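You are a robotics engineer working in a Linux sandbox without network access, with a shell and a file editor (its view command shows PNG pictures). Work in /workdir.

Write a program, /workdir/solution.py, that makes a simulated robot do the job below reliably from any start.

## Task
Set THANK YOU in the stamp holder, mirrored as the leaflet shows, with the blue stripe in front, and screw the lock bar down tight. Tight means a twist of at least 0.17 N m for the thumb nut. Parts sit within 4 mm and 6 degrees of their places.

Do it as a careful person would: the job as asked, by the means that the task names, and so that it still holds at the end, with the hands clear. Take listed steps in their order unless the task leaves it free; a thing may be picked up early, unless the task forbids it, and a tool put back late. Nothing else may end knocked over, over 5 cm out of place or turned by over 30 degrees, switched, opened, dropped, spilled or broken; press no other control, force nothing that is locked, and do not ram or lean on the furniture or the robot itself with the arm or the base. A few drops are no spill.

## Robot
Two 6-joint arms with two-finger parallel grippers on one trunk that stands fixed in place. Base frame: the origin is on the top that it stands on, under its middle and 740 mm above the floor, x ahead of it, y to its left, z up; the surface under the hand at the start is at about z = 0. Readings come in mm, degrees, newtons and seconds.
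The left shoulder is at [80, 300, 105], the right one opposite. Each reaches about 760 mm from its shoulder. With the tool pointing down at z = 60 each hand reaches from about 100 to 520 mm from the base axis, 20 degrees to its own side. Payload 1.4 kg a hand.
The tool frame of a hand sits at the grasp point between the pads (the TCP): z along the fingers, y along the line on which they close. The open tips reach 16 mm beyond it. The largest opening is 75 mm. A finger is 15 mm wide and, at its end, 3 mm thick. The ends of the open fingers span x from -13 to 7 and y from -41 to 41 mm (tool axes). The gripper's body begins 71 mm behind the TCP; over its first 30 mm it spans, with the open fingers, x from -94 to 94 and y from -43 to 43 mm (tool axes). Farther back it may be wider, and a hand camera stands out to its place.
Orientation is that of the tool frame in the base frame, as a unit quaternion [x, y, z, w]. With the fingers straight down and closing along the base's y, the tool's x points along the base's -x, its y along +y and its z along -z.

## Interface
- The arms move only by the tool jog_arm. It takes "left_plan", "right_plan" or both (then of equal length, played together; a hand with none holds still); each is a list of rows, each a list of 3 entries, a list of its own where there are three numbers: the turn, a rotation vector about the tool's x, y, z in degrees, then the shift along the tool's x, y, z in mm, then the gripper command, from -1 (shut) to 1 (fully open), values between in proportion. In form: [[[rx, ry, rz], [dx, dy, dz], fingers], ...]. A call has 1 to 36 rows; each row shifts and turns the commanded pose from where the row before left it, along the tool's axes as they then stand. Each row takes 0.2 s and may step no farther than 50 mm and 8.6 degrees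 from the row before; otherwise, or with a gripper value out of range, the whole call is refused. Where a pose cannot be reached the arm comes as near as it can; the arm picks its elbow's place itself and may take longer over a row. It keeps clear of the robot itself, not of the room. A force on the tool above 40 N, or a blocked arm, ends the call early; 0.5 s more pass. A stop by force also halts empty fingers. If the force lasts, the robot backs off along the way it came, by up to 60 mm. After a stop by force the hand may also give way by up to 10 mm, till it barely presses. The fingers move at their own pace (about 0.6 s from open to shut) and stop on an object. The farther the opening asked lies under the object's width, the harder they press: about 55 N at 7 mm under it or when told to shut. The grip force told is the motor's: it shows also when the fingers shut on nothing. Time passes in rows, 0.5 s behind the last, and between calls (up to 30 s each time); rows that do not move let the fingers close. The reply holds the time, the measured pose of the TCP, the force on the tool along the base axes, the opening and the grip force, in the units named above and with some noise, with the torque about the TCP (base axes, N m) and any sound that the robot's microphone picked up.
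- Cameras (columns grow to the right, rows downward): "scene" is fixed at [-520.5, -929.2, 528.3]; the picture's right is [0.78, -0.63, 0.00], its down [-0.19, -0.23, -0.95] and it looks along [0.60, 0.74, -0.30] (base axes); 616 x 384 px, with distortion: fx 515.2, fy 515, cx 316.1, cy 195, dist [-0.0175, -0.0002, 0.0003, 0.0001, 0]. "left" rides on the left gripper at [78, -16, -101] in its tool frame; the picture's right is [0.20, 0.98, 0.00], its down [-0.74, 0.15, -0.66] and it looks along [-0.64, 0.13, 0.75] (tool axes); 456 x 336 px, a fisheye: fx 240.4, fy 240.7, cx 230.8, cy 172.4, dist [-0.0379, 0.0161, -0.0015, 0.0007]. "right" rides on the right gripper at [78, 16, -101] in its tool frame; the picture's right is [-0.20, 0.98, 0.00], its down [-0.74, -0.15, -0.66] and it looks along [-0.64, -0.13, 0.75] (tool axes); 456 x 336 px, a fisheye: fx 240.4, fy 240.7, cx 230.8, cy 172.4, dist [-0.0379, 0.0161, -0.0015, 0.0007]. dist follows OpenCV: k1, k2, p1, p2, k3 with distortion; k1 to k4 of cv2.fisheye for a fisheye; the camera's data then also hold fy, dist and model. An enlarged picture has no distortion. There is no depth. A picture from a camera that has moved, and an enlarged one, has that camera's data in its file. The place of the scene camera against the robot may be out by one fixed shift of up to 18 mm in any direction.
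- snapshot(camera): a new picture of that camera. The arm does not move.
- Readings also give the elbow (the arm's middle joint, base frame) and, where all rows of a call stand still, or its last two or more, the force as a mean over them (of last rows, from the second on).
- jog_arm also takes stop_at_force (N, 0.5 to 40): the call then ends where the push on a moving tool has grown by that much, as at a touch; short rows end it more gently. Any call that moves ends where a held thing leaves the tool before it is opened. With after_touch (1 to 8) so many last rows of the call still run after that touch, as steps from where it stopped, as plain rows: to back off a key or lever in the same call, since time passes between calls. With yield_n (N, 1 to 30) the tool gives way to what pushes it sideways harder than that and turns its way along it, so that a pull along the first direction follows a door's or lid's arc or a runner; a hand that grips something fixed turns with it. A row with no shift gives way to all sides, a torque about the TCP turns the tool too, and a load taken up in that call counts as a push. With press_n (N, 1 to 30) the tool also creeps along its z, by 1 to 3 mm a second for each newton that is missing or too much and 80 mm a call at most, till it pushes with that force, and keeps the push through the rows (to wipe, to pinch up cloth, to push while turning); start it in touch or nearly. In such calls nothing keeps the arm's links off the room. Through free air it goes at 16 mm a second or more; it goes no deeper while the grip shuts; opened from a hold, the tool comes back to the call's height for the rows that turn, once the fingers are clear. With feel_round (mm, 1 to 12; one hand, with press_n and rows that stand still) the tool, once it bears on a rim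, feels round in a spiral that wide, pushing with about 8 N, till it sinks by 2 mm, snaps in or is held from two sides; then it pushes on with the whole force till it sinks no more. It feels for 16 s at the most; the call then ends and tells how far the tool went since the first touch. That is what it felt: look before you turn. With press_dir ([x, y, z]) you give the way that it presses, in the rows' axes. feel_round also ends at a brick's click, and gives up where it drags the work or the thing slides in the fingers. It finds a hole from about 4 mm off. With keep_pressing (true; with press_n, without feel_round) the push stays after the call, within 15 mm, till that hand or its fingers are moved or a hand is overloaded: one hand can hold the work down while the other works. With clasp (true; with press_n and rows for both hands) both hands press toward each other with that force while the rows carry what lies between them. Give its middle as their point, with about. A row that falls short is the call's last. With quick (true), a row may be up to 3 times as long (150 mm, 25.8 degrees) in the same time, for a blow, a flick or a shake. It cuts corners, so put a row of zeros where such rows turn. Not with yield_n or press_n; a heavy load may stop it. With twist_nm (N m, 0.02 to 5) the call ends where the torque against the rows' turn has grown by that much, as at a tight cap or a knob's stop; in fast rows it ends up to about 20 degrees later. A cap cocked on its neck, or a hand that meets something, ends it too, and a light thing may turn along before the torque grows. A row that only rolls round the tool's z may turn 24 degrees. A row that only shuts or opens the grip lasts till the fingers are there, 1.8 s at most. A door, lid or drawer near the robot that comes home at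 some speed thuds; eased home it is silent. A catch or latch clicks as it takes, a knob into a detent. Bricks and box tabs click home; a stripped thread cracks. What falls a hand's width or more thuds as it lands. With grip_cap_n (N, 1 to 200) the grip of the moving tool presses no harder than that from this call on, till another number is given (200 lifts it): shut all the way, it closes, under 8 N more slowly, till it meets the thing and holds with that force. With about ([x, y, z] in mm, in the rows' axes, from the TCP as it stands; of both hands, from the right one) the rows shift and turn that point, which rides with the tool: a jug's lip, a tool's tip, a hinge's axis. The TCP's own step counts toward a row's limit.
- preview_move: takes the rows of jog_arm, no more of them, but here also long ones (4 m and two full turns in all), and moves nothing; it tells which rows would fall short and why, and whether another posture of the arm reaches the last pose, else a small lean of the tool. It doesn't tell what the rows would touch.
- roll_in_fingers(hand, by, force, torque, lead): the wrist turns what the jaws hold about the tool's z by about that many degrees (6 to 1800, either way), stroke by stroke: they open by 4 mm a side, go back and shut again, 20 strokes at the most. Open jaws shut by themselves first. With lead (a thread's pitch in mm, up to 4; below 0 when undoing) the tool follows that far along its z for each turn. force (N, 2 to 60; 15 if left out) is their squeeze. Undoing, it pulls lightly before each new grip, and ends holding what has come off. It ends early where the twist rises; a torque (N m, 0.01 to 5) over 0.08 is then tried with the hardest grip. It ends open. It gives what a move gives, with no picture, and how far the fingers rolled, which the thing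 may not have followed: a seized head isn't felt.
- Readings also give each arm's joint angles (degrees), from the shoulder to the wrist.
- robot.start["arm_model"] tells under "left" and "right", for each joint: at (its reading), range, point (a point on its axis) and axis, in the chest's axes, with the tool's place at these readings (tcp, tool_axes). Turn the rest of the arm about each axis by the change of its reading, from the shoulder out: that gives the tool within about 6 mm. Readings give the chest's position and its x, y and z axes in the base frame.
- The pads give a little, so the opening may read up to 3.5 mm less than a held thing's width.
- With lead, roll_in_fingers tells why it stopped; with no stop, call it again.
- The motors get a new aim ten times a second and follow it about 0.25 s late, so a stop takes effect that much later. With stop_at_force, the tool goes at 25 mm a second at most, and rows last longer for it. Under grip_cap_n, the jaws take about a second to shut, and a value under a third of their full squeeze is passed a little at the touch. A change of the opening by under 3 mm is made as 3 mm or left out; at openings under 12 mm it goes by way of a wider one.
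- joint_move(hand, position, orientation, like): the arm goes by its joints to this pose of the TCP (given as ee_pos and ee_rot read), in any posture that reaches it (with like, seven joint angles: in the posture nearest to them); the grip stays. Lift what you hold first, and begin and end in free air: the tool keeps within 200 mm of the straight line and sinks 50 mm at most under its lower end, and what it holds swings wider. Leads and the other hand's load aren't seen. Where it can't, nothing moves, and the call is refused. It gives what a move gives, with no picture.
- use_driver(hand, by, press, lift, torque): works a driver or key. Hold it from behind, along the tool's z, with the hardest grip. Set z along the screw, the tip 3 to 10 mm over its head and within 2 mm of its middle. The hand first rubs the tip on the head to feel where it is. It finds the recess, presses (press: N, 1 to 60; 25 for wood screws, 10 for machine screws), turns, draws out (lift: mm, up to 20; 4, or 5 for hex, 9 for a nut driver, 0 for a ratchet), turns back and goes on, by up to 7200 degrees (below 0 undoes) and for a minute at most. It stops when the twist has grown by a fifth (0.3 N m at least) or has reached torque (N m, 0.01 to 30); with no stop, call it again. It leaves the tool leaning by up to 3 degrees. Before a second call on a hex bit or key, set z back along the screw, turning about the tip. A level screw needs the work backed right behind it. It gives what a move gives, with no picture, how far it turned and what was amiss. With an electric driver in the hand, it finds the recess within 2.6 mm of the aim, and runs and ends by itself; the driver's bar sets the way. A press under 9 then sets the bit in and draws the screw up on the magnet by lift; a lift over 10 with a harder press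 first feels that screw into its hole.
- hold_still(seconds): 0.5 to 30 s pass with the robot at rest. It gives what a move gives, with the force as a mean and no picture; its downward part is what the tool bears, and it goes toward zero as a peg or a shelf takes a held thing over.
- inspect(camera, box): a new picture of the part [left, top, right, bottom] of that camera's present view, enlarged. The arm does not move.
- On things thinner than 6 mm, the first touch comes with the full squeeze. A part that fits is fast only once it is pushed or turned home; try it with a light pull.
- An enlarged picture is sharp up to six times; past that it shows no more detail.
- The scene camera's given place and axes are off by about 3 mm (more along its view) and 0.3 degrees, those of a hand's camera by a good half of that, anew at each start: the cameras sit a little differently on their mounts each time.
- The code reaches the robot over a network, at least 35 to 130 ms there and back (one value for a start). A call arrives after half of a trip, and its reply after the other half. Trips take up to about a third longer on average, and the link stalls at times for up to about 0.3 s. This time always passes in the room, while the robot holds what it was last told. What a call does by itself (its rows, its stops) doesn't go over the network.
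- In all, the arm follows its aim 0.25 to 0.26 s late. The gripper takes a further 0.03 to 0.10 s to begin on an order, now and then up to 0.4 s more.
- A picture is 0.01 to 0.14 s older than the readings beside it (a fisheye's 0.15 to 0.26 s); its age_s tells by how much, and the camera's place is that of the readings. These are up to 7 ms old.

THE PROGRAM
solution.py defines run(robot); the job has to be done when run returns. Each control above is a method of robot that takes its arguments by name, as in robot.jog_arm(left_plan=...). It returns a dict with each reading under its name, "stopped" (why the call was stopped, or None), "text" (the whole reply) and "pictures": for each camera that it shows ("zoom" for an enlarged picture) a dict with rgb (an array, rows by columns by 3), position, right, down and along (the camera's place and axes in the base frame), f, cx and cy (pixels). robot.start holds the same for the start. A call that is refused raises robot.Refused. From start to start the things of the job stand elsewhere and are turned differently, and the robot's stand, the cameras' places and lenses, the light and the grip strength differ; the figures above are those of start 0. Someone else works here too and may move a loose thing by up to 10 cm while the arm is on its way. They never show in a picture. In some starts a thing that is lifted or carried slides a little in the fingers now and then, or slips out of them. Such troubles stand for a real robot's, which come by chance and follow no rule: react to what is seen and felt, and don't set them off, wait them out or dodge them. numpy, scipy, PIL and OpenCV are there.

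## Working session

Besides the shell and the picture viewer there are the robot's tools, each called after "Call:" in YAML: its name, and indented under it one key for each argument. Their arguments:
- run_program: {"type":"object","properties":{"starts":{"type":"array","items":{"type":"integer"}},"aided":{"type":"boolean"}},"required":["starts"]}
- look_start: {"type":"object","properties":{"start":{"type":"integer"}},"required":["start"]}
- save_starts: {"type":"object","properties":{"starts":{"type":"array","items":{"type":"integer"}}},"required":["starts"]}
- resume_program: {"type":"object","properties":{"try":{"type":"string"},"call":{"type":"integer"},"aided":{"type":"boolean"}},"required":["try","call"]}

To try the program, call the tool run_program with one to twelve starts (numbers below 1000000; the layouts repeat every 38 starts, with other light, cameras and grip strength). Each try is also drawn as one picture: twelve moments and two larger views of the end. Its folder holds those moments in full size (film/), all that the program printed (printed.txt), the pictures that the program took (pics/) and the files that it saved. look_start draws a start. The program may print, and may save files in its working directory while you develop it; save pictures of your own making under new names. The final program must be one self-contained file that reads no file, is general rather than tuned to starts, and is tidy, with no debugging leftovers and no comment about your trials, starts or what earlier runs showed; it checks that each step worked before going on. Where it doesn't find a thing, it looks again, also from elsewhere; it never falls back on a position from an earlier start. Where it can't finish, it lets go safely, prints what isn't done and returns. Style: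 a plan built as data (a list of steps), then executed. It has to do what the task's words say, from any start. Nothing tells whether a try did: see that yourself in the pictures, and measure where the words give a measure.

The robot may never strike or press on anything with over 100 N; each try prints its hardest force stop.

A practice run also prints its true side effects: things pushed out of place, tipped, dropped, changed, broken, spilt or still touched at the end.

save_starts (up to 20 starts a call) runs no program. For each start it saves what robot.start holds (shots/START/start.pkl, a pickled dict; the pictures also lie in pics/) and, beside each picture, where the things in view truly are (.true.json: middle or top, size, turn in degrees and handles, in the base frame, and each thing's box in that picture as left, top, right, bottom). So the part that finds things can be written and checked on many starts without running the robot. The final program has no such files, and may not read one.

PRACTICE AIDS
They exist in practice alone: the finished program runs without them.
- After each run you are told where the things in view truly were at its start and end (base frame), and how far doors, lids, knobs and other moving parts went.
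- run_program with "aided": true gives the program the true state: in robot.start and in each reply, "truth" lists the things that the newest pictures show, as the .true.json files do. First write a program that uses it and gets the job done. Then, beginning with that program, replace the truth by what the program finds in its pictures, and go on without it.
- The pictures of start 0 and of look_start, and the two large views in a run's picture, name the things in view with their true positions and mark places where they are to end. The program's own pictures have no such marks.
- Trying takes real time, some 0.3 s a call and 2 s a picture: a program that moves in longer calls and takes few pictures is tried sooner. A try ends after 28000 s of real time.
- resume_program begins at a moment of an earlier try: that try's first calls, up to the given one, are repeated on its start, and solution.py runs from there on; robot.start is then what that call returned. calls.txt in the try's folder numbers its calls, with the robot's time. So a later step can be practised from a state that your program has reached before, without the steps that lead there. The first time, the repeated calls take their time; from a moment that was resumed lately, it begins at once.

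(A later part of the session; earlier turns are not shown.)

```bash
cd /workdir; cat dev/parts/40_find.py dev/parts/50_calibration.py dev/parts/60_arm.py
```

```text
# ---------------------------------------------------------- finding things

GLYPH_TURNS = np.arange(0, 360, 10)


def peaks_of(plan, image, least, spacing):
    """Rows and columns of an image's peaks, the highest first."""
    found = np.argwhere((image > least) & (image == cv2.dilate(image, plan.disc(spacing))) & plan.seen)
    return sorted(map(tuple, found), key=lambda index: -image[index])


def holder_guesses(view, centre, half):
    """Where the holder would stand, for each blue stripe in view."""
    plan = Plan(view, centre, half, FLOOR, 1.0)
    bluer, cooler = plan.blue - plan.green, -plan.warmth
    mask = (bluer > plan.level(bluer) + .22) & (cooler > plan.level(cooler) + .5)
    guesses = []
    for points in plan.blobs(mask, 200, 1300):
        place, length, width = strip_of(points)
        if 55 < length < 105 and width < 16:
            guesses += [place @ flat(0, 0, turn) @ shift(y=-HOLDER.stripe_middle) for turn in (0, 180)]
    return guesses


def bar_guesses(view, centre, half):
    """Where dark strips of the bar's size lie."""
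    plan = Plan(view, centre, half, BAR.high[2] / 2, 1.5)
    dark = cv2.morphologyEx(plan.red, cv2.MORPH_BLACKHAT, np.ones((25, 25), np.uint8))
    guesses = []
    for least in (.5, .8):
        mask = cv2.morphologyEx((dark > least).astype(np.uint8), cv2.MORPH_OPEN, plan.disc(5)) > 0
        for place, length, width in map(strip_of, plan.blobs(mask, 1800, 6500)):
            if 148 < length < 190 and width < 38 and all(apart(place, other) > 15 for other in guesses):
                guesses.append(place)
    return guesses


def nut_guesses(view, centre, half):
    """Where plain brass discs with a dark hole lie."""
    plan = Plan(view, centre, half, NUT.high[2], 1.0)
    yellow = plan.green - plan.blue
    brass = cv2.morphologyEx(yellow - plan.level(yellow), cv2.MORPH_CLOSE, plan.disc(5))
    dark = cv2.morphologyEx(plan.red, cv2.MORPH_BLACKHAT, plan.disc(5))
    hole = cv2.GaussianBlur(dark, (0, 0), 1.5)
    rim = plan.disc(10) - np.pad(plan.disc(5), 5)
    hole -= 4 * cv2.filter2D(dark, -1, rim / rim.sum())
    hole *= cv2.erode(brass, plan.disc(8)) > .2
    return [flat(*plan.points[index][:2], 0) for index in peaks_of(plan, hole, .12, 10)[:6]]


@functools.lru_cache(12)
def glyph_patterns(smear):
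    """The top of every block at every turn, a millimetre to the pixel; smear is the relief's shift in the view."""
    grid = np.dstack(np.meshgrid(*[np.arange(-15.25, 15.5, .5)] * 2))
    rotations = np.array([rot_z(turn)[:2, :2] for turn in GLYPH_TURNS])[:, None]

    def coarse(mask):
        return mask.reshape(-1, 31, 2, 31, 2).mean((2, 4), dtype=np.float32).reshape(-1, 31 * 31)

    faces = coarse((abs(grid @ rotations) < (9.5, 11.5)).all(-1))
    layers = [(grid - share * np.array(smear)) @ rotations for share in (0, .5, 1)]
    patterns = np.array([coarse(~np.any([block.inked(layer) for layer in layers], 0)) for block in BLOCKS.values()])
    patterns -= (patterns * faces).sum(-1, keepdims=True) / faces.sum(-1, keepdims=True)
    return faces, patterns * faces / np.sqrt((patterns ** 2 * faces).sum(-1, keepdims=True))


def guess_block(view, point):
    """The standing block whose top fits best near a point: its shape, its place and how well it fits."""
    plan = Plan(view, point, 20.5, Block.high[2], .5)
    eye = view.camera()[:3, 3]
    faces, patterns = glyph_patterns(tuple(np.round((point - eye[:2]) * 3 / (eye[2] - plan.z))))
    patch = cv2.resize(plan.green - plan.green.mean(), (41, 41), interpolation=cv2.INTER_AREA)
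    windows = np.lib.stride_tricks.sliding_window_view(patch, (31, 31)).reshape(121, -1).T
    contrast = np.sqrt(np.maximum(faces @ windows ** 2 - (faces @ windows) ** 2 / faces.sum(1, keepdims=True), 1))
    match = patterns @ windows / contrast
    kind, turn, offset = np.unravel_index(match.argmax(), match.shape)
    place = flat(*(point + np.array(divmod(offset, 11))[::-1] - 5.25), GLYPH_TURNS[turn])
    return list(BLOCKS.values())[kind], place, match.max()


def block_guesses(view, centre, half):
    """Shape and place for each glyph on wood."""
    plan = Plan(view, centre, half, Block.high[2] + 1.5, 1.0)
    ink = cv2.morphologyEx(plan.green, cv2.MORPH_BLACKHAT, np.ones((19, 19), np.uint8))
    wood = cv2.blur((plan.warmth > plan.level(plan.warmth) + .2).astype(np.float32), (27, 27))
    ink = cv2.GaussianBlur(np.minimum(ink, .8) * plan.seen, (0, 0), 5) * (wood > .2)
    guesses = [guess_block(view, plan.points[index][:2]) for index in peaks_of(plan, ink, .14, 9)[:25]]
    return [(shape, place) for shape, place, match in guesses if match > .7]


def read_glyph(view, place):
    """Which block has this pose in the camera's axes: how alike it looks, its shape and its turn against the pose."""
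    grid = np.dstack(np.meshgrid(np.arange(-9, 9.1, .5), np.arange(-11, 11.1, .5), Block.high[2]))
    pixels, eye = view.pixels(apply(place, grid)), inv(place)[:3, 3]
    free = view.shows(pixels)
    if free.mean() < .8:
        return 0.0, None, 0
    red, green, blue = np.moveaxis(sample(view.rgb, pixels), -1, 0)
    woody = np.log(green / blue) + .25 * np.log(green)
    run = (eye[:2] - grid[..., :2]) / (eye[2] - Block.high[2])
    readings = []
    for block, turn in itertools.product(BLOCKS.values(), (0, 180)):
        ink = np.any([block.inked((grid[..., :2] + h * run) @ rot_z(turn)[:2, :2]) for h in range(4)], 0)
        pattern = cv2.GaussianBlur((~ink).astype(np.float32), (0, 0), 1.6)
        is_red = np.median((red / green)[ink]) > 1.5 * np.median((red / green)[~ink])
        if is_red == (block.name == "heart"):
            readings.append((np.corrcoef(pattern[free], woody[free])[0, 1], block, turn))
    return max(readings, key=lambda reading: reading[0], default=(0.0, None, 0))


def small_things_in(view, centre, half):
    """Shape and sight of each block and nut that stands in this square of the table."""
    to_camera, found = inv(view.camera()), []
    for shape, place in block_guesses(view, centre, half):
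        sight = fit_shape(view, shape, to_camera @ place, 4, (2, 2, 5, 3, 3, 3))
        likeness, read, turn = read_glyph(view, sight.pose)
        if likeness > .7 and (read is not shape or turn):
            shape, sight = read, fit_shape(view, read, sight.pose @ flat(0, 0, turn), 2, (2, 2, 3, 2, 2, 2))
        if likeness > .7 and sight.score > .4:
            found.append((shape, sight))
    sights = [fit_shape(view, NUT, to_camera @ place, 4, (2, 2, 5, 3, 3, 3)) for place in nut_guesses(view, centre, half)]
    return found + [(NUT, sight) for sight in sights if sight.score > .45 and sight.shown > .6]


def bare_table(view):
    """The pixels that show nothing but the table."""
    log = np.log(view.rgb)
    light = cv2.GaussianBlur(log.mean(2), (0, 0), .8)
    smooth = (np.hypot(*np.gradient(light)) < .018) & (view.hand == 0) & (light > 3.3)
    tint = cv2.GaussianBlur(log[..., ::2] - log[..., 1:2], (0, 0), 1.5)
    usual = smooth & (light > np.percentile(light[smooth], 35))
    tint -= np.median(tint[usual], 0)
    plain = smooth & (abs(tint.sum(2)) < .1) & (abs(np.diff(tint)[..., 0]) < .25) & (light > np.median(light[usual]) - .75)
    plain = cv2.morphologyEx(plain.astype(np.uint8), cv2.MORPH_OPEN, np.ones((5, 5), np.uint8))
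    _, labels, stats, _ = cv2.connectedComponentsWithStats(plain, connectivity=4)
    return (plain > 0) & (stats[labels, cv2.CC_STAT_AREA] > 2000)


def spots_in(view, reach):
    """Middles of the small patches of wood or brass colour, the nearest to the camera first."""
    below = view.camera()[:2, 3]
    plan = Plan(view, below, reach, 15, 2.0)
    warm = cv2.morphologyEx(cv2.blur(plan.warmth, (3, 3)), cv2.MORPH_TOPHAT, np.ones((25, 25), np.uint8)) > .2
    spots = [points.mean(0) for points in plan.blobs(warm, 200, 5000)]
    return sorted((spot for spot in spots if norm(spot - below) < reach), key=lambda spot: norm(spot - below))


def standing(camera, shape, sight, z=0.0):
    """Where a sighted shape stands if its foot is level and at this height."""
    eye, top = camera[:3, 3], apply(camera @ sight.pose, (0, 0, shape.high[2]))
    x, y, _ = eye + (top - eye) * (z + shape.high[2] - eye[2]) / (top[2] - eye[2])
    return flat(x, y, yaw_of(camera @ sight.pose), z)
# ------------------------------------------------------------- calibration

# What sets an arm apart from its readings, with the usual size and spread of each part.
OFFSET, STAND, MOUNT, FLEX, LOCAL = slice(0, 6), slice(6, 12), slice(12, 18), 18, slice(19, 25)
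LOCAL_SPREAD = np.array([.12, .08, .08, .12, .12, .12])
ERROR_MEAN = np.r_[0, 1.7, 0, 0, 0, 0, 0, -1.4, 0, 2, 0, -3, np.zeros(6), 1.1, np.zeros(6)]
ERROR_SPREAD = np.r_[1.2, .8, .6, 4, 2, 5, .6, .6, .1, 15, 3, 3, .25, .25, .25, 2, 2, 2, .4, LOCAL_SPREAD]
ERRORS = len(ERROR_MEAN)


def stand_of(side, error):
    return shift(*arm_foot(side)) @ from_vector(error[STAND]) @ shift(*-arm_foot(side))


def joint_error(q, error):
    result = error[OFFSET] + error[LOCAL]
    result[3] += error[FLEX] * np.sin(np.radians(q[1:4].sum()))
    return result


def true_tool(side, q, error):
    return stand_of(side, error) @ forward(side, q + joint_error(q, error))


class Calibration:
    """Kalman filter over the errors of both arms and the holder's place on the table."""

    HOLDER = slice(2 * ERRORS, 2 * ERRORS + 3)

    def __init__(self):
        self.mean = np.r_[ERROR_MEAN, ERROR_MEAN, 0, 0, 0]
        self.cov = np.diag(np.r_[ERROR_SPREAD, ERROR_SPREAD, 1, 1, 1] ** 2)

    @staticmethod
    def part(side):
        return slice(0, ERRORS) if side > 0 else slice(ERRORS, 2 * ERRORS)

    def error(self, side):
        return self.mean[self.part(side)]

    @property
    def holder(self):
        return flat(*self.mean[self.HOLDER])

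    def loosen_holder(self, spread):
        self.cov[self.HOLDER, self.HOLDER] += np.diag(np.array([spread, spread, spread / 2]) ** 2)

    def reset_holder(self, place):
        self.mean[self.HOLDER] = place[0, 3], place[1, 3], yaw_of(place)
        self.loosen_holder(100)

    def moved(self, side, change):
        """What is left of an arm's error changes with its posture."""
        index = np.arange(len(self.mean))[self.part(side)][LOCAL]
        keep = np.exp(-norm(change) / 25 - np.minimum(abs(change), .3))
        self.mean[index] *= keep
        self.cov[index] *= keep[:, None]
        self.cov[:, index] *= keep
        self.cov[index, index] += (1 - keep ** 2) * LOCAL_SPREAD ** 2

    def observe(self, view, sight, gate, is_holder=False):
        """Take in the sight of something that stands on the table; gives its place, or None if it cannot."""
        mean, cov = self.mean, self.cov
        if not is_holder:
            guess = view.camera(mean) @ sight.pose
            mean = np.r_[mean, guess[:2, 3], yaw_of(guess)]
            cov = block_diag(cov, np.eye(3) * 100 ** 2)
        state = mean
        for _ in range(3):
            miss, slope = jacobian(lambda x: to_vector(inv(view.camera(x) @ sight.pose) @ flat(*x[-3:])), state)
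            miss = miss + slope @ (mean - state)
            weight = np.linalg.inv(slope @ cov @ slope.T + sight.cov)
            gain = cov @ slope.T @ weight
            state = mean - gain @ miss
        sight.surprise = np.sqrt(miss @ weight @ miss)
        if sight.surprise > gate:
            return None
        size = len(self.mean)
        cov = (cov - gain @ slope @ cov)[:size, :size]
        self.mean, self.cov = state[:size], (cov + cov.T) / 2
        return flat(*state[-3:])
# --------------------------------------------------------------------- arm

DRAG = np.array([.65, .9, .85, .85, .65, .9])          # a moving joint trails its aim by this much
BREAKAWAY = np.array([1.1, 1.9, -1.3, 1.2, -1.3, 1.1])  # a short push of this size just frees it
ALL_JOINTS, WRIST_JOINTS = np.ones(6), np.array([0, 0, 0, 1, 1, 1])
SAG = np.array([0, .2, .2, 0, 0, 0])                   # a joint at rest lies this much past its aim
WIND_UP = np.array([.13, .07, .03, .08, .18, .15])     # the motor's turn against its link, per degree of lead
BACKLASH, TAUT = 0.13, 0.45                            # of the first joint, and the lead that takes it up
ROW_SHIFT, ROW_TURN, CALL_ROWS = 48.0, 8.3, 36
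FULL_OPENING = 75.0


class Interrupted(Trouble):
    """The robot ended a move early."""


def row_share(a, b):
    """The step between two poses, as a share of the longest row."""
    step = to_vector(inv(a) @ b)
    return max(norm(step[:3]) / ROW_TURN, norm(step[3:]) / ROW_SHIFT)


class Arm:
    """One arm: where it truly is, moves that allow for its friction, and its camera."""

    def __init__(self, robot, name, calibration):
        self.robot, self.name, self.side, self.calibration = robot, name, SIDES[name], calibration
        self.lens = robot.start["pictures"][name]
        self.q = np.delete(robot.start["arm_model"][name]["at"], 2)
        self.mount = inv(forward(self.side, self.q)) @ camera_pose(self.lens)
        self.aim, self.phase = None, 1
        self.opening = FULL_OPENING
        self.read(robot.start)

    # Where it is

    def read(self, reply):
        q = np.delete(reply[self.name + "_joint angles"], 2)
        position, slope = jacobian(lambda v: forward(self.side, v)[:3, 3], q)
        self.note(q + slope.T @ np.linalg.solve(slope @ slope.T + np.eye(3), reply[self.name + "_ee_pos"] - position))
        self.width = reply[self.name + "_gripper_width"]
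        self.reply = reply

    def note(self, motors):
        """The links' angles follow from the motors' and from how hard these push."""
        self.lead = np.zeros(6) if self.aim is None else inverse(self.side, self.aim) + SAG - motors
        q = motors - WIND_UP * np.clip(self.lead, -4, 4)
        q[0] -= BACKLASH * np.tanh(self.lead[0] / .08)
        self.calibration.moved(self.side, np.where(abs(q - self.q) > .05, q - self.q, 0))
        self.q = q

    def tool_at(self, q):
        return true_tool(self.side, q, self.calibration.error(self.side))

    @property
    def tool(self):
        return self.tool_at(self.q)

    def joints_for(self, tool):
        """The readings at which the tool truly has this pose, or None."""
        error = self.calibration.error(self.side)
        q = inverse(self.side, inv(stand_of(self.side, error)) @ tool)
        return None if q is None else q - joint_error(q, error)

    def room(self, tool):
        return joint_room(self.joints_for(tool))

    def joints_near(self, tool):
        """Readings for this place of the tool, with the fingers tipped outward as far as the wrist needs."""
        radial = tool[:2, 3] - arm_foot(self.side)[:2]
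        swing = rot_z(np.degrees(np.arctan2(radial[1], radial[0])))
        for lean in range(0, 60, 2):
            q = self.joints_for(pose(swing @ rot_y(-lean) @ swing.T @ tool[:3, :3], tool[:3, 3]))
            if q is not None and joint_room(np.r_[q[:5], 0]) > 1.5:
                return np.clip(q, JOINT_LOW + 1, JOINT_HIGH - 1)
        raise Trouble("out of reach")

    def raised(self, tool, height):
        return self.joints_near(shift(z=max(height - tool[2, 3], 0)) @ tool)

    # Commands

    def find_aim(self):
        """Make the commanded pose known by commanding the present one."""
        self.aim = forward(self.side, np.clip(self.q - SAG, JOINT_LOW + .5, JOINT_HIGH - .5))
        self.read(self.robot.joint_move(hand=self.name, position=self.aim[:3, 3].tolist(),
                                        orientation=Rotation.from_matrix(self.aim[:3, :3]).as_quat().tolist()))

    def jog(self, rows, **options):
        grip = float(np.clip(2 * self.opening / FULL_OPENING - 1, -1, 1))
        plan = [[list(map(float, row[:3])), list(map(float, row[3:])), grip] for row in rows]
        self.read(self.robot.jog_arm(**{self.name + "_plan": plan}, **options))
        if self.reply["stopped"] or "out of reach" in self.reply["text"]:
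            self.aim = None
            raise Interrupted(self.reply["stopped"] or "out of reach")

    def send(self, aims, **options):
        """Command these joint angles, one row each."""
        if self.aim is None:
            self.find_aim()
        rows = []
        for q in aims:
            start, end = self.aim, forward(self.side, np.clip(q, JOINT_LOW + .2, JOINT_HIGH - .2))
            count = int(row_share(start, end)) + 1
            for k in range(count):
                rows.append(np.round(to_vector(inv(self.aim) @ blend(start, end, (k + 1) / count)), 1))
                self.aim = self.aim @ from_vector(rows[-1])
        for k in range(0, len(rows), CALL_ROWS):
            self.jog(rows[k:k + CALL_ROWS], **options)

    def follow(self, path, speed=0.8):
        """Pass through these joint angles, leading each joint by its drag."""
        points = [self.q]
        for q in path:
            start = points[-1]
            length = sum(row_share(forward(self.side, start + (q - start) * k / 4),
                                   forward(self.side, start + (q - start) * (k + 1) / 4)) for k in range(4))
            points += list(np.linspace(start, q, int(length / speed) + 2)[1:])
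        aims, way = self.leading(points)
        self.send(aims + [aims[-1]] * 2 + [self.resting(points[-1], way[0])])
        self.tauten()

    def drag(self, path):
        """Pass through these joint angles, one row each, and keep on pulling."""
        aims, _ = self.leading([self.q] + path)
        self.send(aims + [aims[-1]] * 3)

    @staticmethod
    def leading(points):
        aims, way = [], np.zeros(6)
        for before, q in zip(points, points[1:]):
            way = np.where(abs(q - before) > .03, np.sign(q - before), way)
            aims.append(q - SAG + way * DRAG)
        return aims, way

    def resting(self, q, way=0):
        """The aim that leaves the joints at rest there, with the first one's backlash taken up."""
        return q - SAG + np.eye(6)[0] * np.copysign(TAUT, way or self.lead[0])

    def tauten(self):
        if abs(self.lead[0]) < .12:
            self.send([self.resting(self.q)])

    def line_to(self, start, end):
        """Joint angles along a straight line of the tool, or None where it leaves the arm's reach."""
        count = int(2 * row_share(start, end)) + 1
        path = [self.joints_for(blend(start, end, (k + 1) / count)) for k in range(count)]
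        return None if min(map(joint_room, path)) < 0 else path

    def slide(self, *poses, speed=0.8):
        lines = [self.line_to(a, b) for a, b in zip((self.tool,) + poses, poses)]
        if None in lines:
            raise Trouble("out of reach")
        self.follow(sum(lines, []), speed)

    def jiggle(self, path, joints=ALL_JOINTS, first=1.25, fading=7):
        """Pass through these joint angles with short pushes to and fro, which undo the friction and die away."""
        sizes = [1.05] * (len(path) - 1) + list(np.linspace(first, .7, fading))
        aims = []
        for k, size in enumerate(sizes):
            q = path[min(k, len(path) - 1)] - SAG
            self.phase = -self.phase
            aims += [q + self.phase * size * joints * BREAKAWAY, q]
        self.send(aims + [self.resting(path[-1], 1)])
        self.tauten()

    def ease(self, *poses, step=2.5, **options):
        """Move the tool slowly and exactly along straight lines; it gives way to what it meets."""
        path = []
        for start, end in zip((self.tool,) + poses, poses):
            count = int(norm(end[:3, 3] - start[:3, 3]) / step) + 1
            path += [self.joints_for(blend(start, end, (k + 1) / count)) for k in range(count)]
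        if min(map(joint_room, path)) < 0:
            raise Trouble("out of reach")
        self.jiggle(path, **options)

    def miss(self, target, held=np.eye(4), q=None):
        """Turn and shift from a target to what rides on the tool, in the target's axes."""
        return to_vector(inv(target) @ self.tool_at(self.q if q is None else q) @ held)

    def settle(self, target, held, tolerance, rounds=6):
        """Bring what rides on the tool to a target; by the wrist alone where that will do, as it is finer."""
        for _ in range(rounds):
            miss, slope = jacobian(lambda q: self.miss(target, held, q) / tolerance, self.q)
            if abs(miss).max() < 1:
                return True
            change = -np.linalg.pinv(slope * WRIST_JOINTS) @ miss
            if abs(miss + slope @ change).max() < .8 and joint_room(self.q + change) > 1:
                self.jiggle([self.q + change], WRIST_JOINTS)
            else:
                self.ease(target @ inv(held), step=6)
        return abs(self.miss(target, held) / tolerance).max() < 1

    def grip(self, opening, **options):
        self.opening = opening
        self.jog([np.zeros(6)] * 2, **options)

    # Its camera

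    def view_of(self, picture):
        self.note(inverse(self.side, camera_pose(picture) @ inv(self.mount)))
        side, q, mount = self.side, self.q, self.mount

        def camera(state=None):
            error = (self.calibration.mean if state is None else state)[Calibration.part(side)]
            return true_tool(side, q, error) @ mount @ from_vector(error[MOUNT])

        return View(picture, camera, inv(self.camera_on_tool), self.width)

    @property
    def camera_on_tool(self):
        return self.mount @ from_vector(self.calibration.error(self.side)[MOUNT])

    def snapshot(self):
        return self.view_of(self.robot.snapshot(camera=self.name)["pictures"][self.name])

    def zoom_box(self, points, tool=None):
        """The part of the camera's picture that shows these points, or None."""
        local = apply(inv((self.tool if tool is None else tool) @ self.camera_on_tool), points)
        pixels = project(self.lens, local)
        size = np.array(self.lens["rgb"].shape[1::-1])
        low, high = np.clip(pixels.min(0), 0, size), np.clip(pixels.max(0), 0, size)
        if (high - low).min() < 10 or local[:, 2].max() < 0:
            return None
        return [int(v) for v in np.r_[low, high]]

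    def zoom(self, points):
        box = self.zoom_box(points)
        if box is None:
            return None
        return self.view_of(self.robot.inspect(camera=self.name, box=box)["pictures"]["zoom"])
```

```bash
cd /workdir; cat dev/parts/70_table.py dev/parts/75_plan.py dev/parts/80_look.py
```

```text
# ------------------------------------------------------ what is on the table

CLEAR = 62.0    # above all the parts of the stamp


def bounds(shape, place, margin=0.0):
    return apply(place, corners(np.array(shape.low) - margin, np.array(shape.high) + margin))


class Chart:
    """How high things stand, carved out of the space through which bare table was seen."""
    origin, step, levels = np.array([-150, -900]), 10, np.arange(0, 300, 20)

    def __init__(self, views, low_things):
        x, y, z = np.meshgrid(np.arange(-150, 800, self.step), np.arange(-900, 900, self.step), self.levels, indexing="ij")
        points = np.stack([x, y, z], -1).astype(np.float32)
        free = np.zeros(x.shape, bool)
        for view in views:
            to_camera = inv(view.camera())
            bare = bare_table(view).astype(np.uint8)
            low = bare.copy()
            for shape, place in low_things:
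                view.fill(low, bounds(shape, to_camera @ place, 12))
            local = apply(to_camera, points)
            pixels = view.pixels(local)
            seen = view.shows(pixels) & (local[..., 2] > 40)
            column, row = pixels[seen].round().astype(int).T
            free[seen] |= (bare[row, column] > 0) | (low[row, column] > 0) & (z[seen] > 50)
        self.heights = np.cumprod(~free, 2).sum(2) * 20.0
        self.widened = {margin: ndimage.grey_dilation(self.heights, footprint=cv2.getStructuringElement(
            cv2.MORPH_ELLIPSE, (2 * margin // self.step + 1,) * 2)) for margin in (0, 10, 30)}

    def height(self, points, margin):
        index = np.clip(((points[..., :2] - self.origin) / self.step).round().astype(int), 0, np.array(self.heights.shape) - 1)
        return self.widened[margin][index[..., 0], index[..., 1]]

    def crowding(self, points):
        """How much of a body reaches into, or close to, what stands higher than the parts of the stamp."""
        z = np.maximum(points[:, 2], CLEAR)
        return sum(weight * (self.height(points, margin) > z).sum() for margin, weight in ((0, 1), (10, .6), (30, .15)))


@dataclass(eq=False)
class Thing:
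    shape: object
    place: np.ndarray       # of a fitted thing: in the holder's axes
    weight: float = 0.0     # how much it has been seen


class Table:
    """What is known of the things: those that lie loose, and those fitted in the holder."""

    def __init__(self, calibration):
        self.calibration, self.loose, self.fitted, self.chart = calibration, [], [], None

    def note(self, shape, place, weight):
        """Take in that a thing was seen lying there."""
        if self.on_holder(place):
            return None
        same = [thing for thing in self.loose if thing.shape is shape and apart(thing.place, place) < 22]
        self.loose = [thing for thing in self.loose if thing not in same]
        self.loose.append(Thing(shape, place, weight + sum(thing.weight for thing in same)))
        return self.loose[-1]

    def forget(self, place, but=None):
        self.loose = [thing for thing in self.loose if thing is but or apart(thing.place, place) > 14]

    def on_holder(self, place):
        x, y, _ = apply(inv(self.calibration.holder), place[:3, 3])
        return HOLDER.low[0] < x < HOLDER.high[0] and HOLDER.low[1] < y < HOLDER.high[1]

    def likeliest(self, shape):
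        return max((thing for thing in self.loose if thing.shape is shape), key=lambda thing: thing.weight, default=None)

    def fitted_boxes(self, but=None):
        return [box(thing.shape.low, thing.shape.high, self.calibration.holder @ thing.place, .3)
                for thing in self.fitted if thing is not but]

    def holder_boxes(self):
        return [(self.calibration.holder @ place, low, high) for place, low, high in HOLDER.parts]

    def loose_boxes(self, but=None):
        """All but the thing at this place."""
        return [box(thing.shape.low, thing.shape.high, thing.place) for thing in self.loose
                if but is None or apart(thing.place, but) > 14]

    def obstacles(self, but=None):
        holder = self.calibration.holder
        return self.loose_boxes(but) + [box(HOLDER.low, HOLDER.high, holder), box((-57, -40, 0), (57, 40, 45), holder),
                                        box((-85, -13, 0), (85, 13, 45), holder)]


def clearance(points, boxes):
    """Least distance of any point from the boxes and the table; below zero if one is inside."""
    least, middle = points[:, 2].min() + 3, points.mean(0)
    for place, low, high in boxes:
        if norm(place[:2, 3] - middle[:2]) < 200:
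            local = apply(inv(place), points)
            beyond = np.maximum(low - local, local - high)
            least = min(least, (norm(np.maximum(beyond, 0), 1) + np.minimum(beyond.max(1), 0)).min())
    return least
# ---------------------------------------------------------- choosing moves

LEANS = (10, 0, 20, 30, -10, -20)
PAD = shift(1.7, 0, -10)        # from the middle of the pads to the TCP
APPROACH = 25.0                 # the fingers come straight down from this far above a grip
BODY = np.array(list(itertools.product(np.linspace(-94, 94, 9), (-47, -16, 16, 47), (-71, -150))))


def hand_points(opening):
    """Points on the fingers and the body of a hand, in the tool's axes."""
    heights = [16, 9, 2, -10, -30, -50]
    sections = [np.interp(heights, [row[0] for row in FINGER[::-1]], [row[k] for row in FINGER[::-1]]) for k in (1, 2, 3)]
    return np.vstack([BODY, [[x, side * (opening / 2 + y), z] for z, back, front, thick in zip(heights, *sections)
                             for x in np.linspace(back, front, 4) for y in (0, thick) for side in (-1, 1)]])


def body_points(shape):
    counts = np.ceil((np.array(shape.high) - shape.low) / 12).astype(int) + 1
    return np.array(list(itertools.product(*map(np.linspace, shape.low, shape.high, counts))))


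def copies(shape, place):
    """The places that look the same as this one."""
    return [place @ flat(0, 0, turn) for turn in range(0, 360, 360 // shape.turns)]


@dataclass(eq=False)
class Grasp:
    arm: Arm
    pose: np.ndarray        # of the tool, in the thing's axes
    width: float
    effort: float


@dataclass
class Move:
    """Take a thing from source and bring it to target; last tells whether that is its place in the holder."""
    effort: float
    grasp: Grasp
    source: np.ndarray
    target: np.ndarray
    last: bool = False


class Planner:
    """Chooses the arm and the grip for a thing, and a place to set it down where one grip will not do."""
    DETOUR = 6.0

    def __init__(self, table, arms):
        self.table, self.arms, self.failed = table, arms, []

    def grasps(self, shape, turns, offset=0.0):
        return [Grasp(arm, tool_down(offset, 0, shape.grip_height, turn, lean) @ PAD,
                      2 * shape.high[1 if turn % 180 == 0 else 0], .025 * abs(lean - shape.lean) + .3 * (turn % 180 > 0))
                for arm in self.arms for turn in turns for lean in LEANS]

    def effort(self, arm, tool, rise, opening, boxes):
        """How awkward it is to have the tool at this pose, and rise mm above it."""
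        joints = [arm.joints_for(shift(z=z) @ tool) for z in (rise, 0)]
        room = min(map(joint_room, joints))
        if room < 3:
            return np.inf
        points = apply(tool, hand_points(opening))
        failures = sum(other is arm and row_share(tool, bad) < 2 for other, bad in self.failed)
        return (.1 * max(10 - room, 0) + .08 * max(55 - joints[1][2], 0) + 8 * failures
                + .3 * max(5 - clearance(points, boxes), 0) ** 2 + self.table.chart.crowding(points))

    def options(self, grasps, places, rise, boxes):
        """For each grasp that can be had: the effort at the easiest of these places, and that place."""
        best = {grasp: min(((self.effort(grasp.arm, place @ grasp.pose, rise, grasp.width + 9, boxes), place)
                            for place in places), key=lambda option: option[0]) for grasp in grasps}
        return {grasp: option for grasp, option in best.items() if option[0] < np.inf}

    @staticmethod
    def join(sources, targets, last=False):
        moves = [Move(grasp.effort + sources[grasp][0] + targets[grasp][0], grasp, sources[grasp][1], targets[grasp][1], last)
                 for grasp in sources if grasp in targets]
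        return min(moves, key=lambda move: move.effort, default=None)

    @staticmethod
    def easiest(options, count=3):
        """The few easiest grasps of each arm."""
        ranked = sorted(options, key=lambda grasp: options[grasp][0] + grasp.effort)
        return [grasp for side in SIDES.values() for grasp in [g for g in ranked if g.arm.side == side][:count]]

    def is_free(self, shape, place, boxes):
        points = apply(place, body_points(shape))
        return self.table.chart.height(points, 10).max() < 30 and clearance(points + (0, 0, 10), boxes) > 10

    def free_spots(self, shape, near, boxes):
        """Bare places to set a thing down, each at every turn, beginning with those near a point."""
        grid = np.array(list(itertools.product(np.arange(160, 480, 25), np.arange(-650, 651, 25))), float)
        ease = np.min([abs(norm(grid - arm_foot(side)[:2], 1) - 340) for side in SIDES.values()], 0)
        taken = []
        for point in grid[np.argsort(norm(grid - near, 1) + 1.5 * ease)]:
            if self.table.chart.height(point, 10) < 30 and all(norm(point - other) > 55 for other in taken):
                places = [flat(*point, yaw) for yaw in range(0, 360 // shape.turns, 30)]
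                places = [place for place in places if self.is_free(shape, place, boxes)]
                if places:
                    taken.append(point)
                    yield places

    def next_move(self, thing, goals, rise, offset):
        """The move that takes a thing to one of the goals, or the first of two."""
        shape, boxes = thing.shape, self.table.obstacles(thing.place)
        fitting = self.grasps(shape, (0, 180), offset)
        moving = self.grasps(shape, shape.grips)
        targets = self.options(fitting, goals, rise, self.table.loose_boxes(thing.place))
        if not targets:
            raise Trouble("the holder is out of reach")
        best = self.join(self.options(targets, copies(shape, thing.place), APPROACH, boxes), targets, True)
        if best and best.effort < self.DETOUR:
            return best
        sources = self.options(moving, copies(shape, thing.place), APPROACH, boxes)
        least = best.effort if best else np.inf
        for places in itertools.islice(self.free_spots(shape, goals[0][:2, 3], boxes), 8):
            for place in places:
                first = self.join(sources, self.options(self.easiest(sources), copies(shape, place), APPROACH, boxes))
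                second = first and self.join(self.options(self.easiest(targets), copies(shape, place), APPROACH, boxes), targets)
                if second and first.effort + second.effort + self.DETOUR / 2 < least:
                    best, least = first, first.effort + second.effort + self.DETOUR / 2
            if least < self.DETOUR:
                break
        if best is None:
            raise Trouble("it is out of reach")
        return best

    def spot_for(self, load):
        """A place on the table for what a hand holds."""
        arm, boxes, best = load.arm, self.table.obstacles(), (np.inf, None)
        for places in itertools.islice(self.free_spots(load.shape, arm.tool[:2, 3], boxes), 8):
            for place in itertools.chain(*(copies(load.shape, place) for place in places)):
                effort = self.effort(arm, place @ inv(load.held), APPROACH, arm.width + 10, boxes)
                best = min(best, (effort, place), key=lambda option: option[0])
            if best[0] < 1:
                break
        if best[1] is None:
            raise Trouble("no room to set it down")
        return best[1]
# ----------------------------------------------------------------- looking

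def in_camera(view, boxes):
    to_camera = inv(view.camera())
    return [(to_camera @ place, low, high) for place, low, high in boxes]


def square(centre, half):
    return corners((*(centre - half), 0), (*(centre + half), Block.relief))


class Load:
    """A thing in the fingers; its pose is kept against the hand's camera."""

    def __init__(self, arm, shape, held):
        self.arm, self.shape, self.taken, self.width = arm, shape, held, arm.width
        self.local = inv(arm.camera_on_tool) @ held
        self.cov = np.diag(np.array([.35, .7, .5, .8, 1.2, .9]) ** 2)

    @property
    def held(self):
        return self.arm.camera_on_tool @ self.local

    @property
    def place(self):
        return self.arm.tool @ self.held

    def is_there(self):
        return self.arm.width > self.width - 6

    def look(self):
        """Measure how it sits in the fingers."""
        arm, shape = self.arm, self.shape
        if not self.is_there():
            raise Trouble("it slipped out")
        view = arm.zoom(bounds(shape, self.place, 10))
        view.hand = view.hand_mask(0, -3)
        fingers = [box((-20, side * (arm.width / 2 - .4), -30), (8, side * (arm.width / 2 + 9), 16.5), view.tool)
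                   for side in (-1, 1)]
        across = abs(self.held[1, :3])
        spread = np.r_[1.5 + 2.5 * across, 3 - across]
        sight = fit_shape(view, shape, self.local, 4, spread, fingers, starts=4)
        if sight.score < .42:
            sight = max(sight, fit_shape(view, shape, self.local, 10, 2.5 * spread, fingers, starts=8), key=lambda s: s.score)
        if sight.score < .3:
            raise Trouble("it has shifted in the fingers")
        change = to_vector(inv(self.local) @ sight.pose)
        if change @ np.linalg.solve(self.cov + sight.cov, change) > 20:
            self.cov += np.diag(np.r_[.3 + 6 * across, 4 - 3.7 * across] ** 2)
        gain = self.cov @ np.linalg.inv(self.cov + sight.cov)
        self.local = self.local @ from_vector(gain @ change)
        self.cov += np.diag(np.r_[.05 + .15 * across, .1 - .05 * across] ** 2) - gain @ self.cov


class Eyes:
    """Looks through the hands' cameras, and keeps the table and the calibration up to date."""

    def __init__(self, table):
        self.table, self.calibration, self.has_holder = table, table.calibration, False

    def find_holder(self, arm, view, centre, half):
        """Look for the holder by its stripe."""
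        guesses = holder_guesses(view, centre, half)
        for pair in zip(guesses[::2], guesses[1::2]):
            close = arm.zoom(np.vstack([bounds(HOLDER, guess, 10) for guess in pair]))
            if close is None:
                continue
            to_camera = inv(close.camera())
            sights = [fit_shape(close, HOLDER, to_camera @ guess, 12, (4, 4, 4, 10, 10, 20),
                                [box(t.shape.low, t.shape.high, to_camera @ guess @ t.place) for t in self.table.fitted], 3)
                      for guess in pair]
            sight = max(sights, key=lambda s: s.score)
            if sight.score < .42 or sight.shown < .3:
                continue
            if self.has_holder and self.calibration.observe(close, sight, 6, True) is not None:
                return True
            before = self.calibration.mean.copy(), self.calibration.cov.copy()
            self.calibration.reset_holder(close.camera() @ sight.pose)
            if self.calibration.observe(close, sight, 6, True) is not None:
                self.has_holder = True
                return True
            self.calibration.mean, self.calibration.cov = before
        return False

    def see_holder(self, arm, covers=(), reach=5):
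        """Measure the hand's place against the holder."""
        holder = self.calibration.holder
        view = arm.zoom(bounds(HOLDER, holder, 12))
        if view is not None:
            covers = in_camera(view, list(covers) + self.table.fitted_boxes() + self.table.loose_boxes())
            sight = fit_shape(view, HOLDER, inv(view.camera()) @ holder, reach, (2, 2, 2, 6, 6, 6), covers, starts=2)
            if sight.score > .35 and self.calibration.observe(view, sight, 5, True) is not None:
                return
            self.calibration.loosen_holder(2)
            if sight.score > .42 and self.calibration.observe(view, sight, 6, True) is not None:
                return
        if not self.find_holder(arm, arm.snapshot(), holder[:2, 3], 220):
            raise Trouble("the holder is not where it was")

    def see_bars(self, arm, view, centre, half):
        """View and sight of the bar, wherever a dark strip turns out to be it."""
        for guess in bar_guesses(view, centre, half):
            close = arm.zoom(bounds(BAR, guess, 20))
            if close is not None:
                sight = fit_shape(close, BAR, inv(close.camera()) @ guess, 10, (2, 2, 4, 6, 6, 6), starts=2)
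                if sight.score > .42 and sight.shown > .5:
                    yield close, BAR, sight

    def see_small_things(self, arm, centre, half):
        view = arm.zoom(square(centre, half))
        return [] if view is None else [(view, *found) for found in small_things_in(view, centre, half + 20)]

    def measure(self, arm, shape, place, reach=5):
        """The exact place of a thing that lies about there, or None."""
        view = arm.zoom(bounds(shape, place, 2 * reach))
        if view is None:
            return None
        covers = in_camera(view, self.table.loose_boxes(place) + self.table.holder_boxes())
        sight = fit_shape(view, shape, inv(view.camera()) @ place, reach, (2, 2, 4, 5, 5, 5), covers, starts=3)
        return self.calibration.observe(view, sight, 7) if sight.score > .4 else None

    def look_over(self, arm, centre, half, for_bar=False):
        """Note what lies in a square of the table; gives those things."""
        found = self.see_small_things(arm, centre, half)
        if for_bar:
            found += self.see_bars(arm, arm.snapshot(), centre, half + 130)
        things = []
        for view, shape, sight in found:
            place = standing(view.camera(), shape, sight)
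            if not self.table.on_holder(place) and self.calibration.observe(view, sight, 7) is not None:
                things.append(self.table.note(shape, standing(view.camera(), shape, sight), 2 * sight.score))
        return things

    def scan(self, arm, seen):
        """Search all that a raised camera shows; adds the camera, shape and sight of what it finds to seen."""
        view = arm.snapshot()
        below = view.camera()[:2, 3]
        self.find_holder(arm, view, below, 400)
        known = [standing(camera(), shape, sight)[:2, 3] for camera, shape, sight in seen]
        spots = [spot for spot in spots_in(view, 360) if sum(norm(spot - place) < 25 for place in known) < 2]
        found = list(self.see_bars(arm, view, below, 420))
        for _ in range(5):
            if spots:
                group = np.array([spot for spot in spots if abs(spot - spots[0]).max() < 120])
                centre = (group.min(0) + group.max(0)) / 2
                found += self.see_small_things(arm, centre, 125)
                spots = [spot for spot in spots[1:] if abs(spot - centre).max() > 100]
        for close, shape, sight in found:
            if not self.table.on_holder(standing(close.camera(), shape, sight)) and \
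                    self.calibration.observe(close, sight, 7) is not None:
                seen.append((close.camera, shape, sight))
        return view
```

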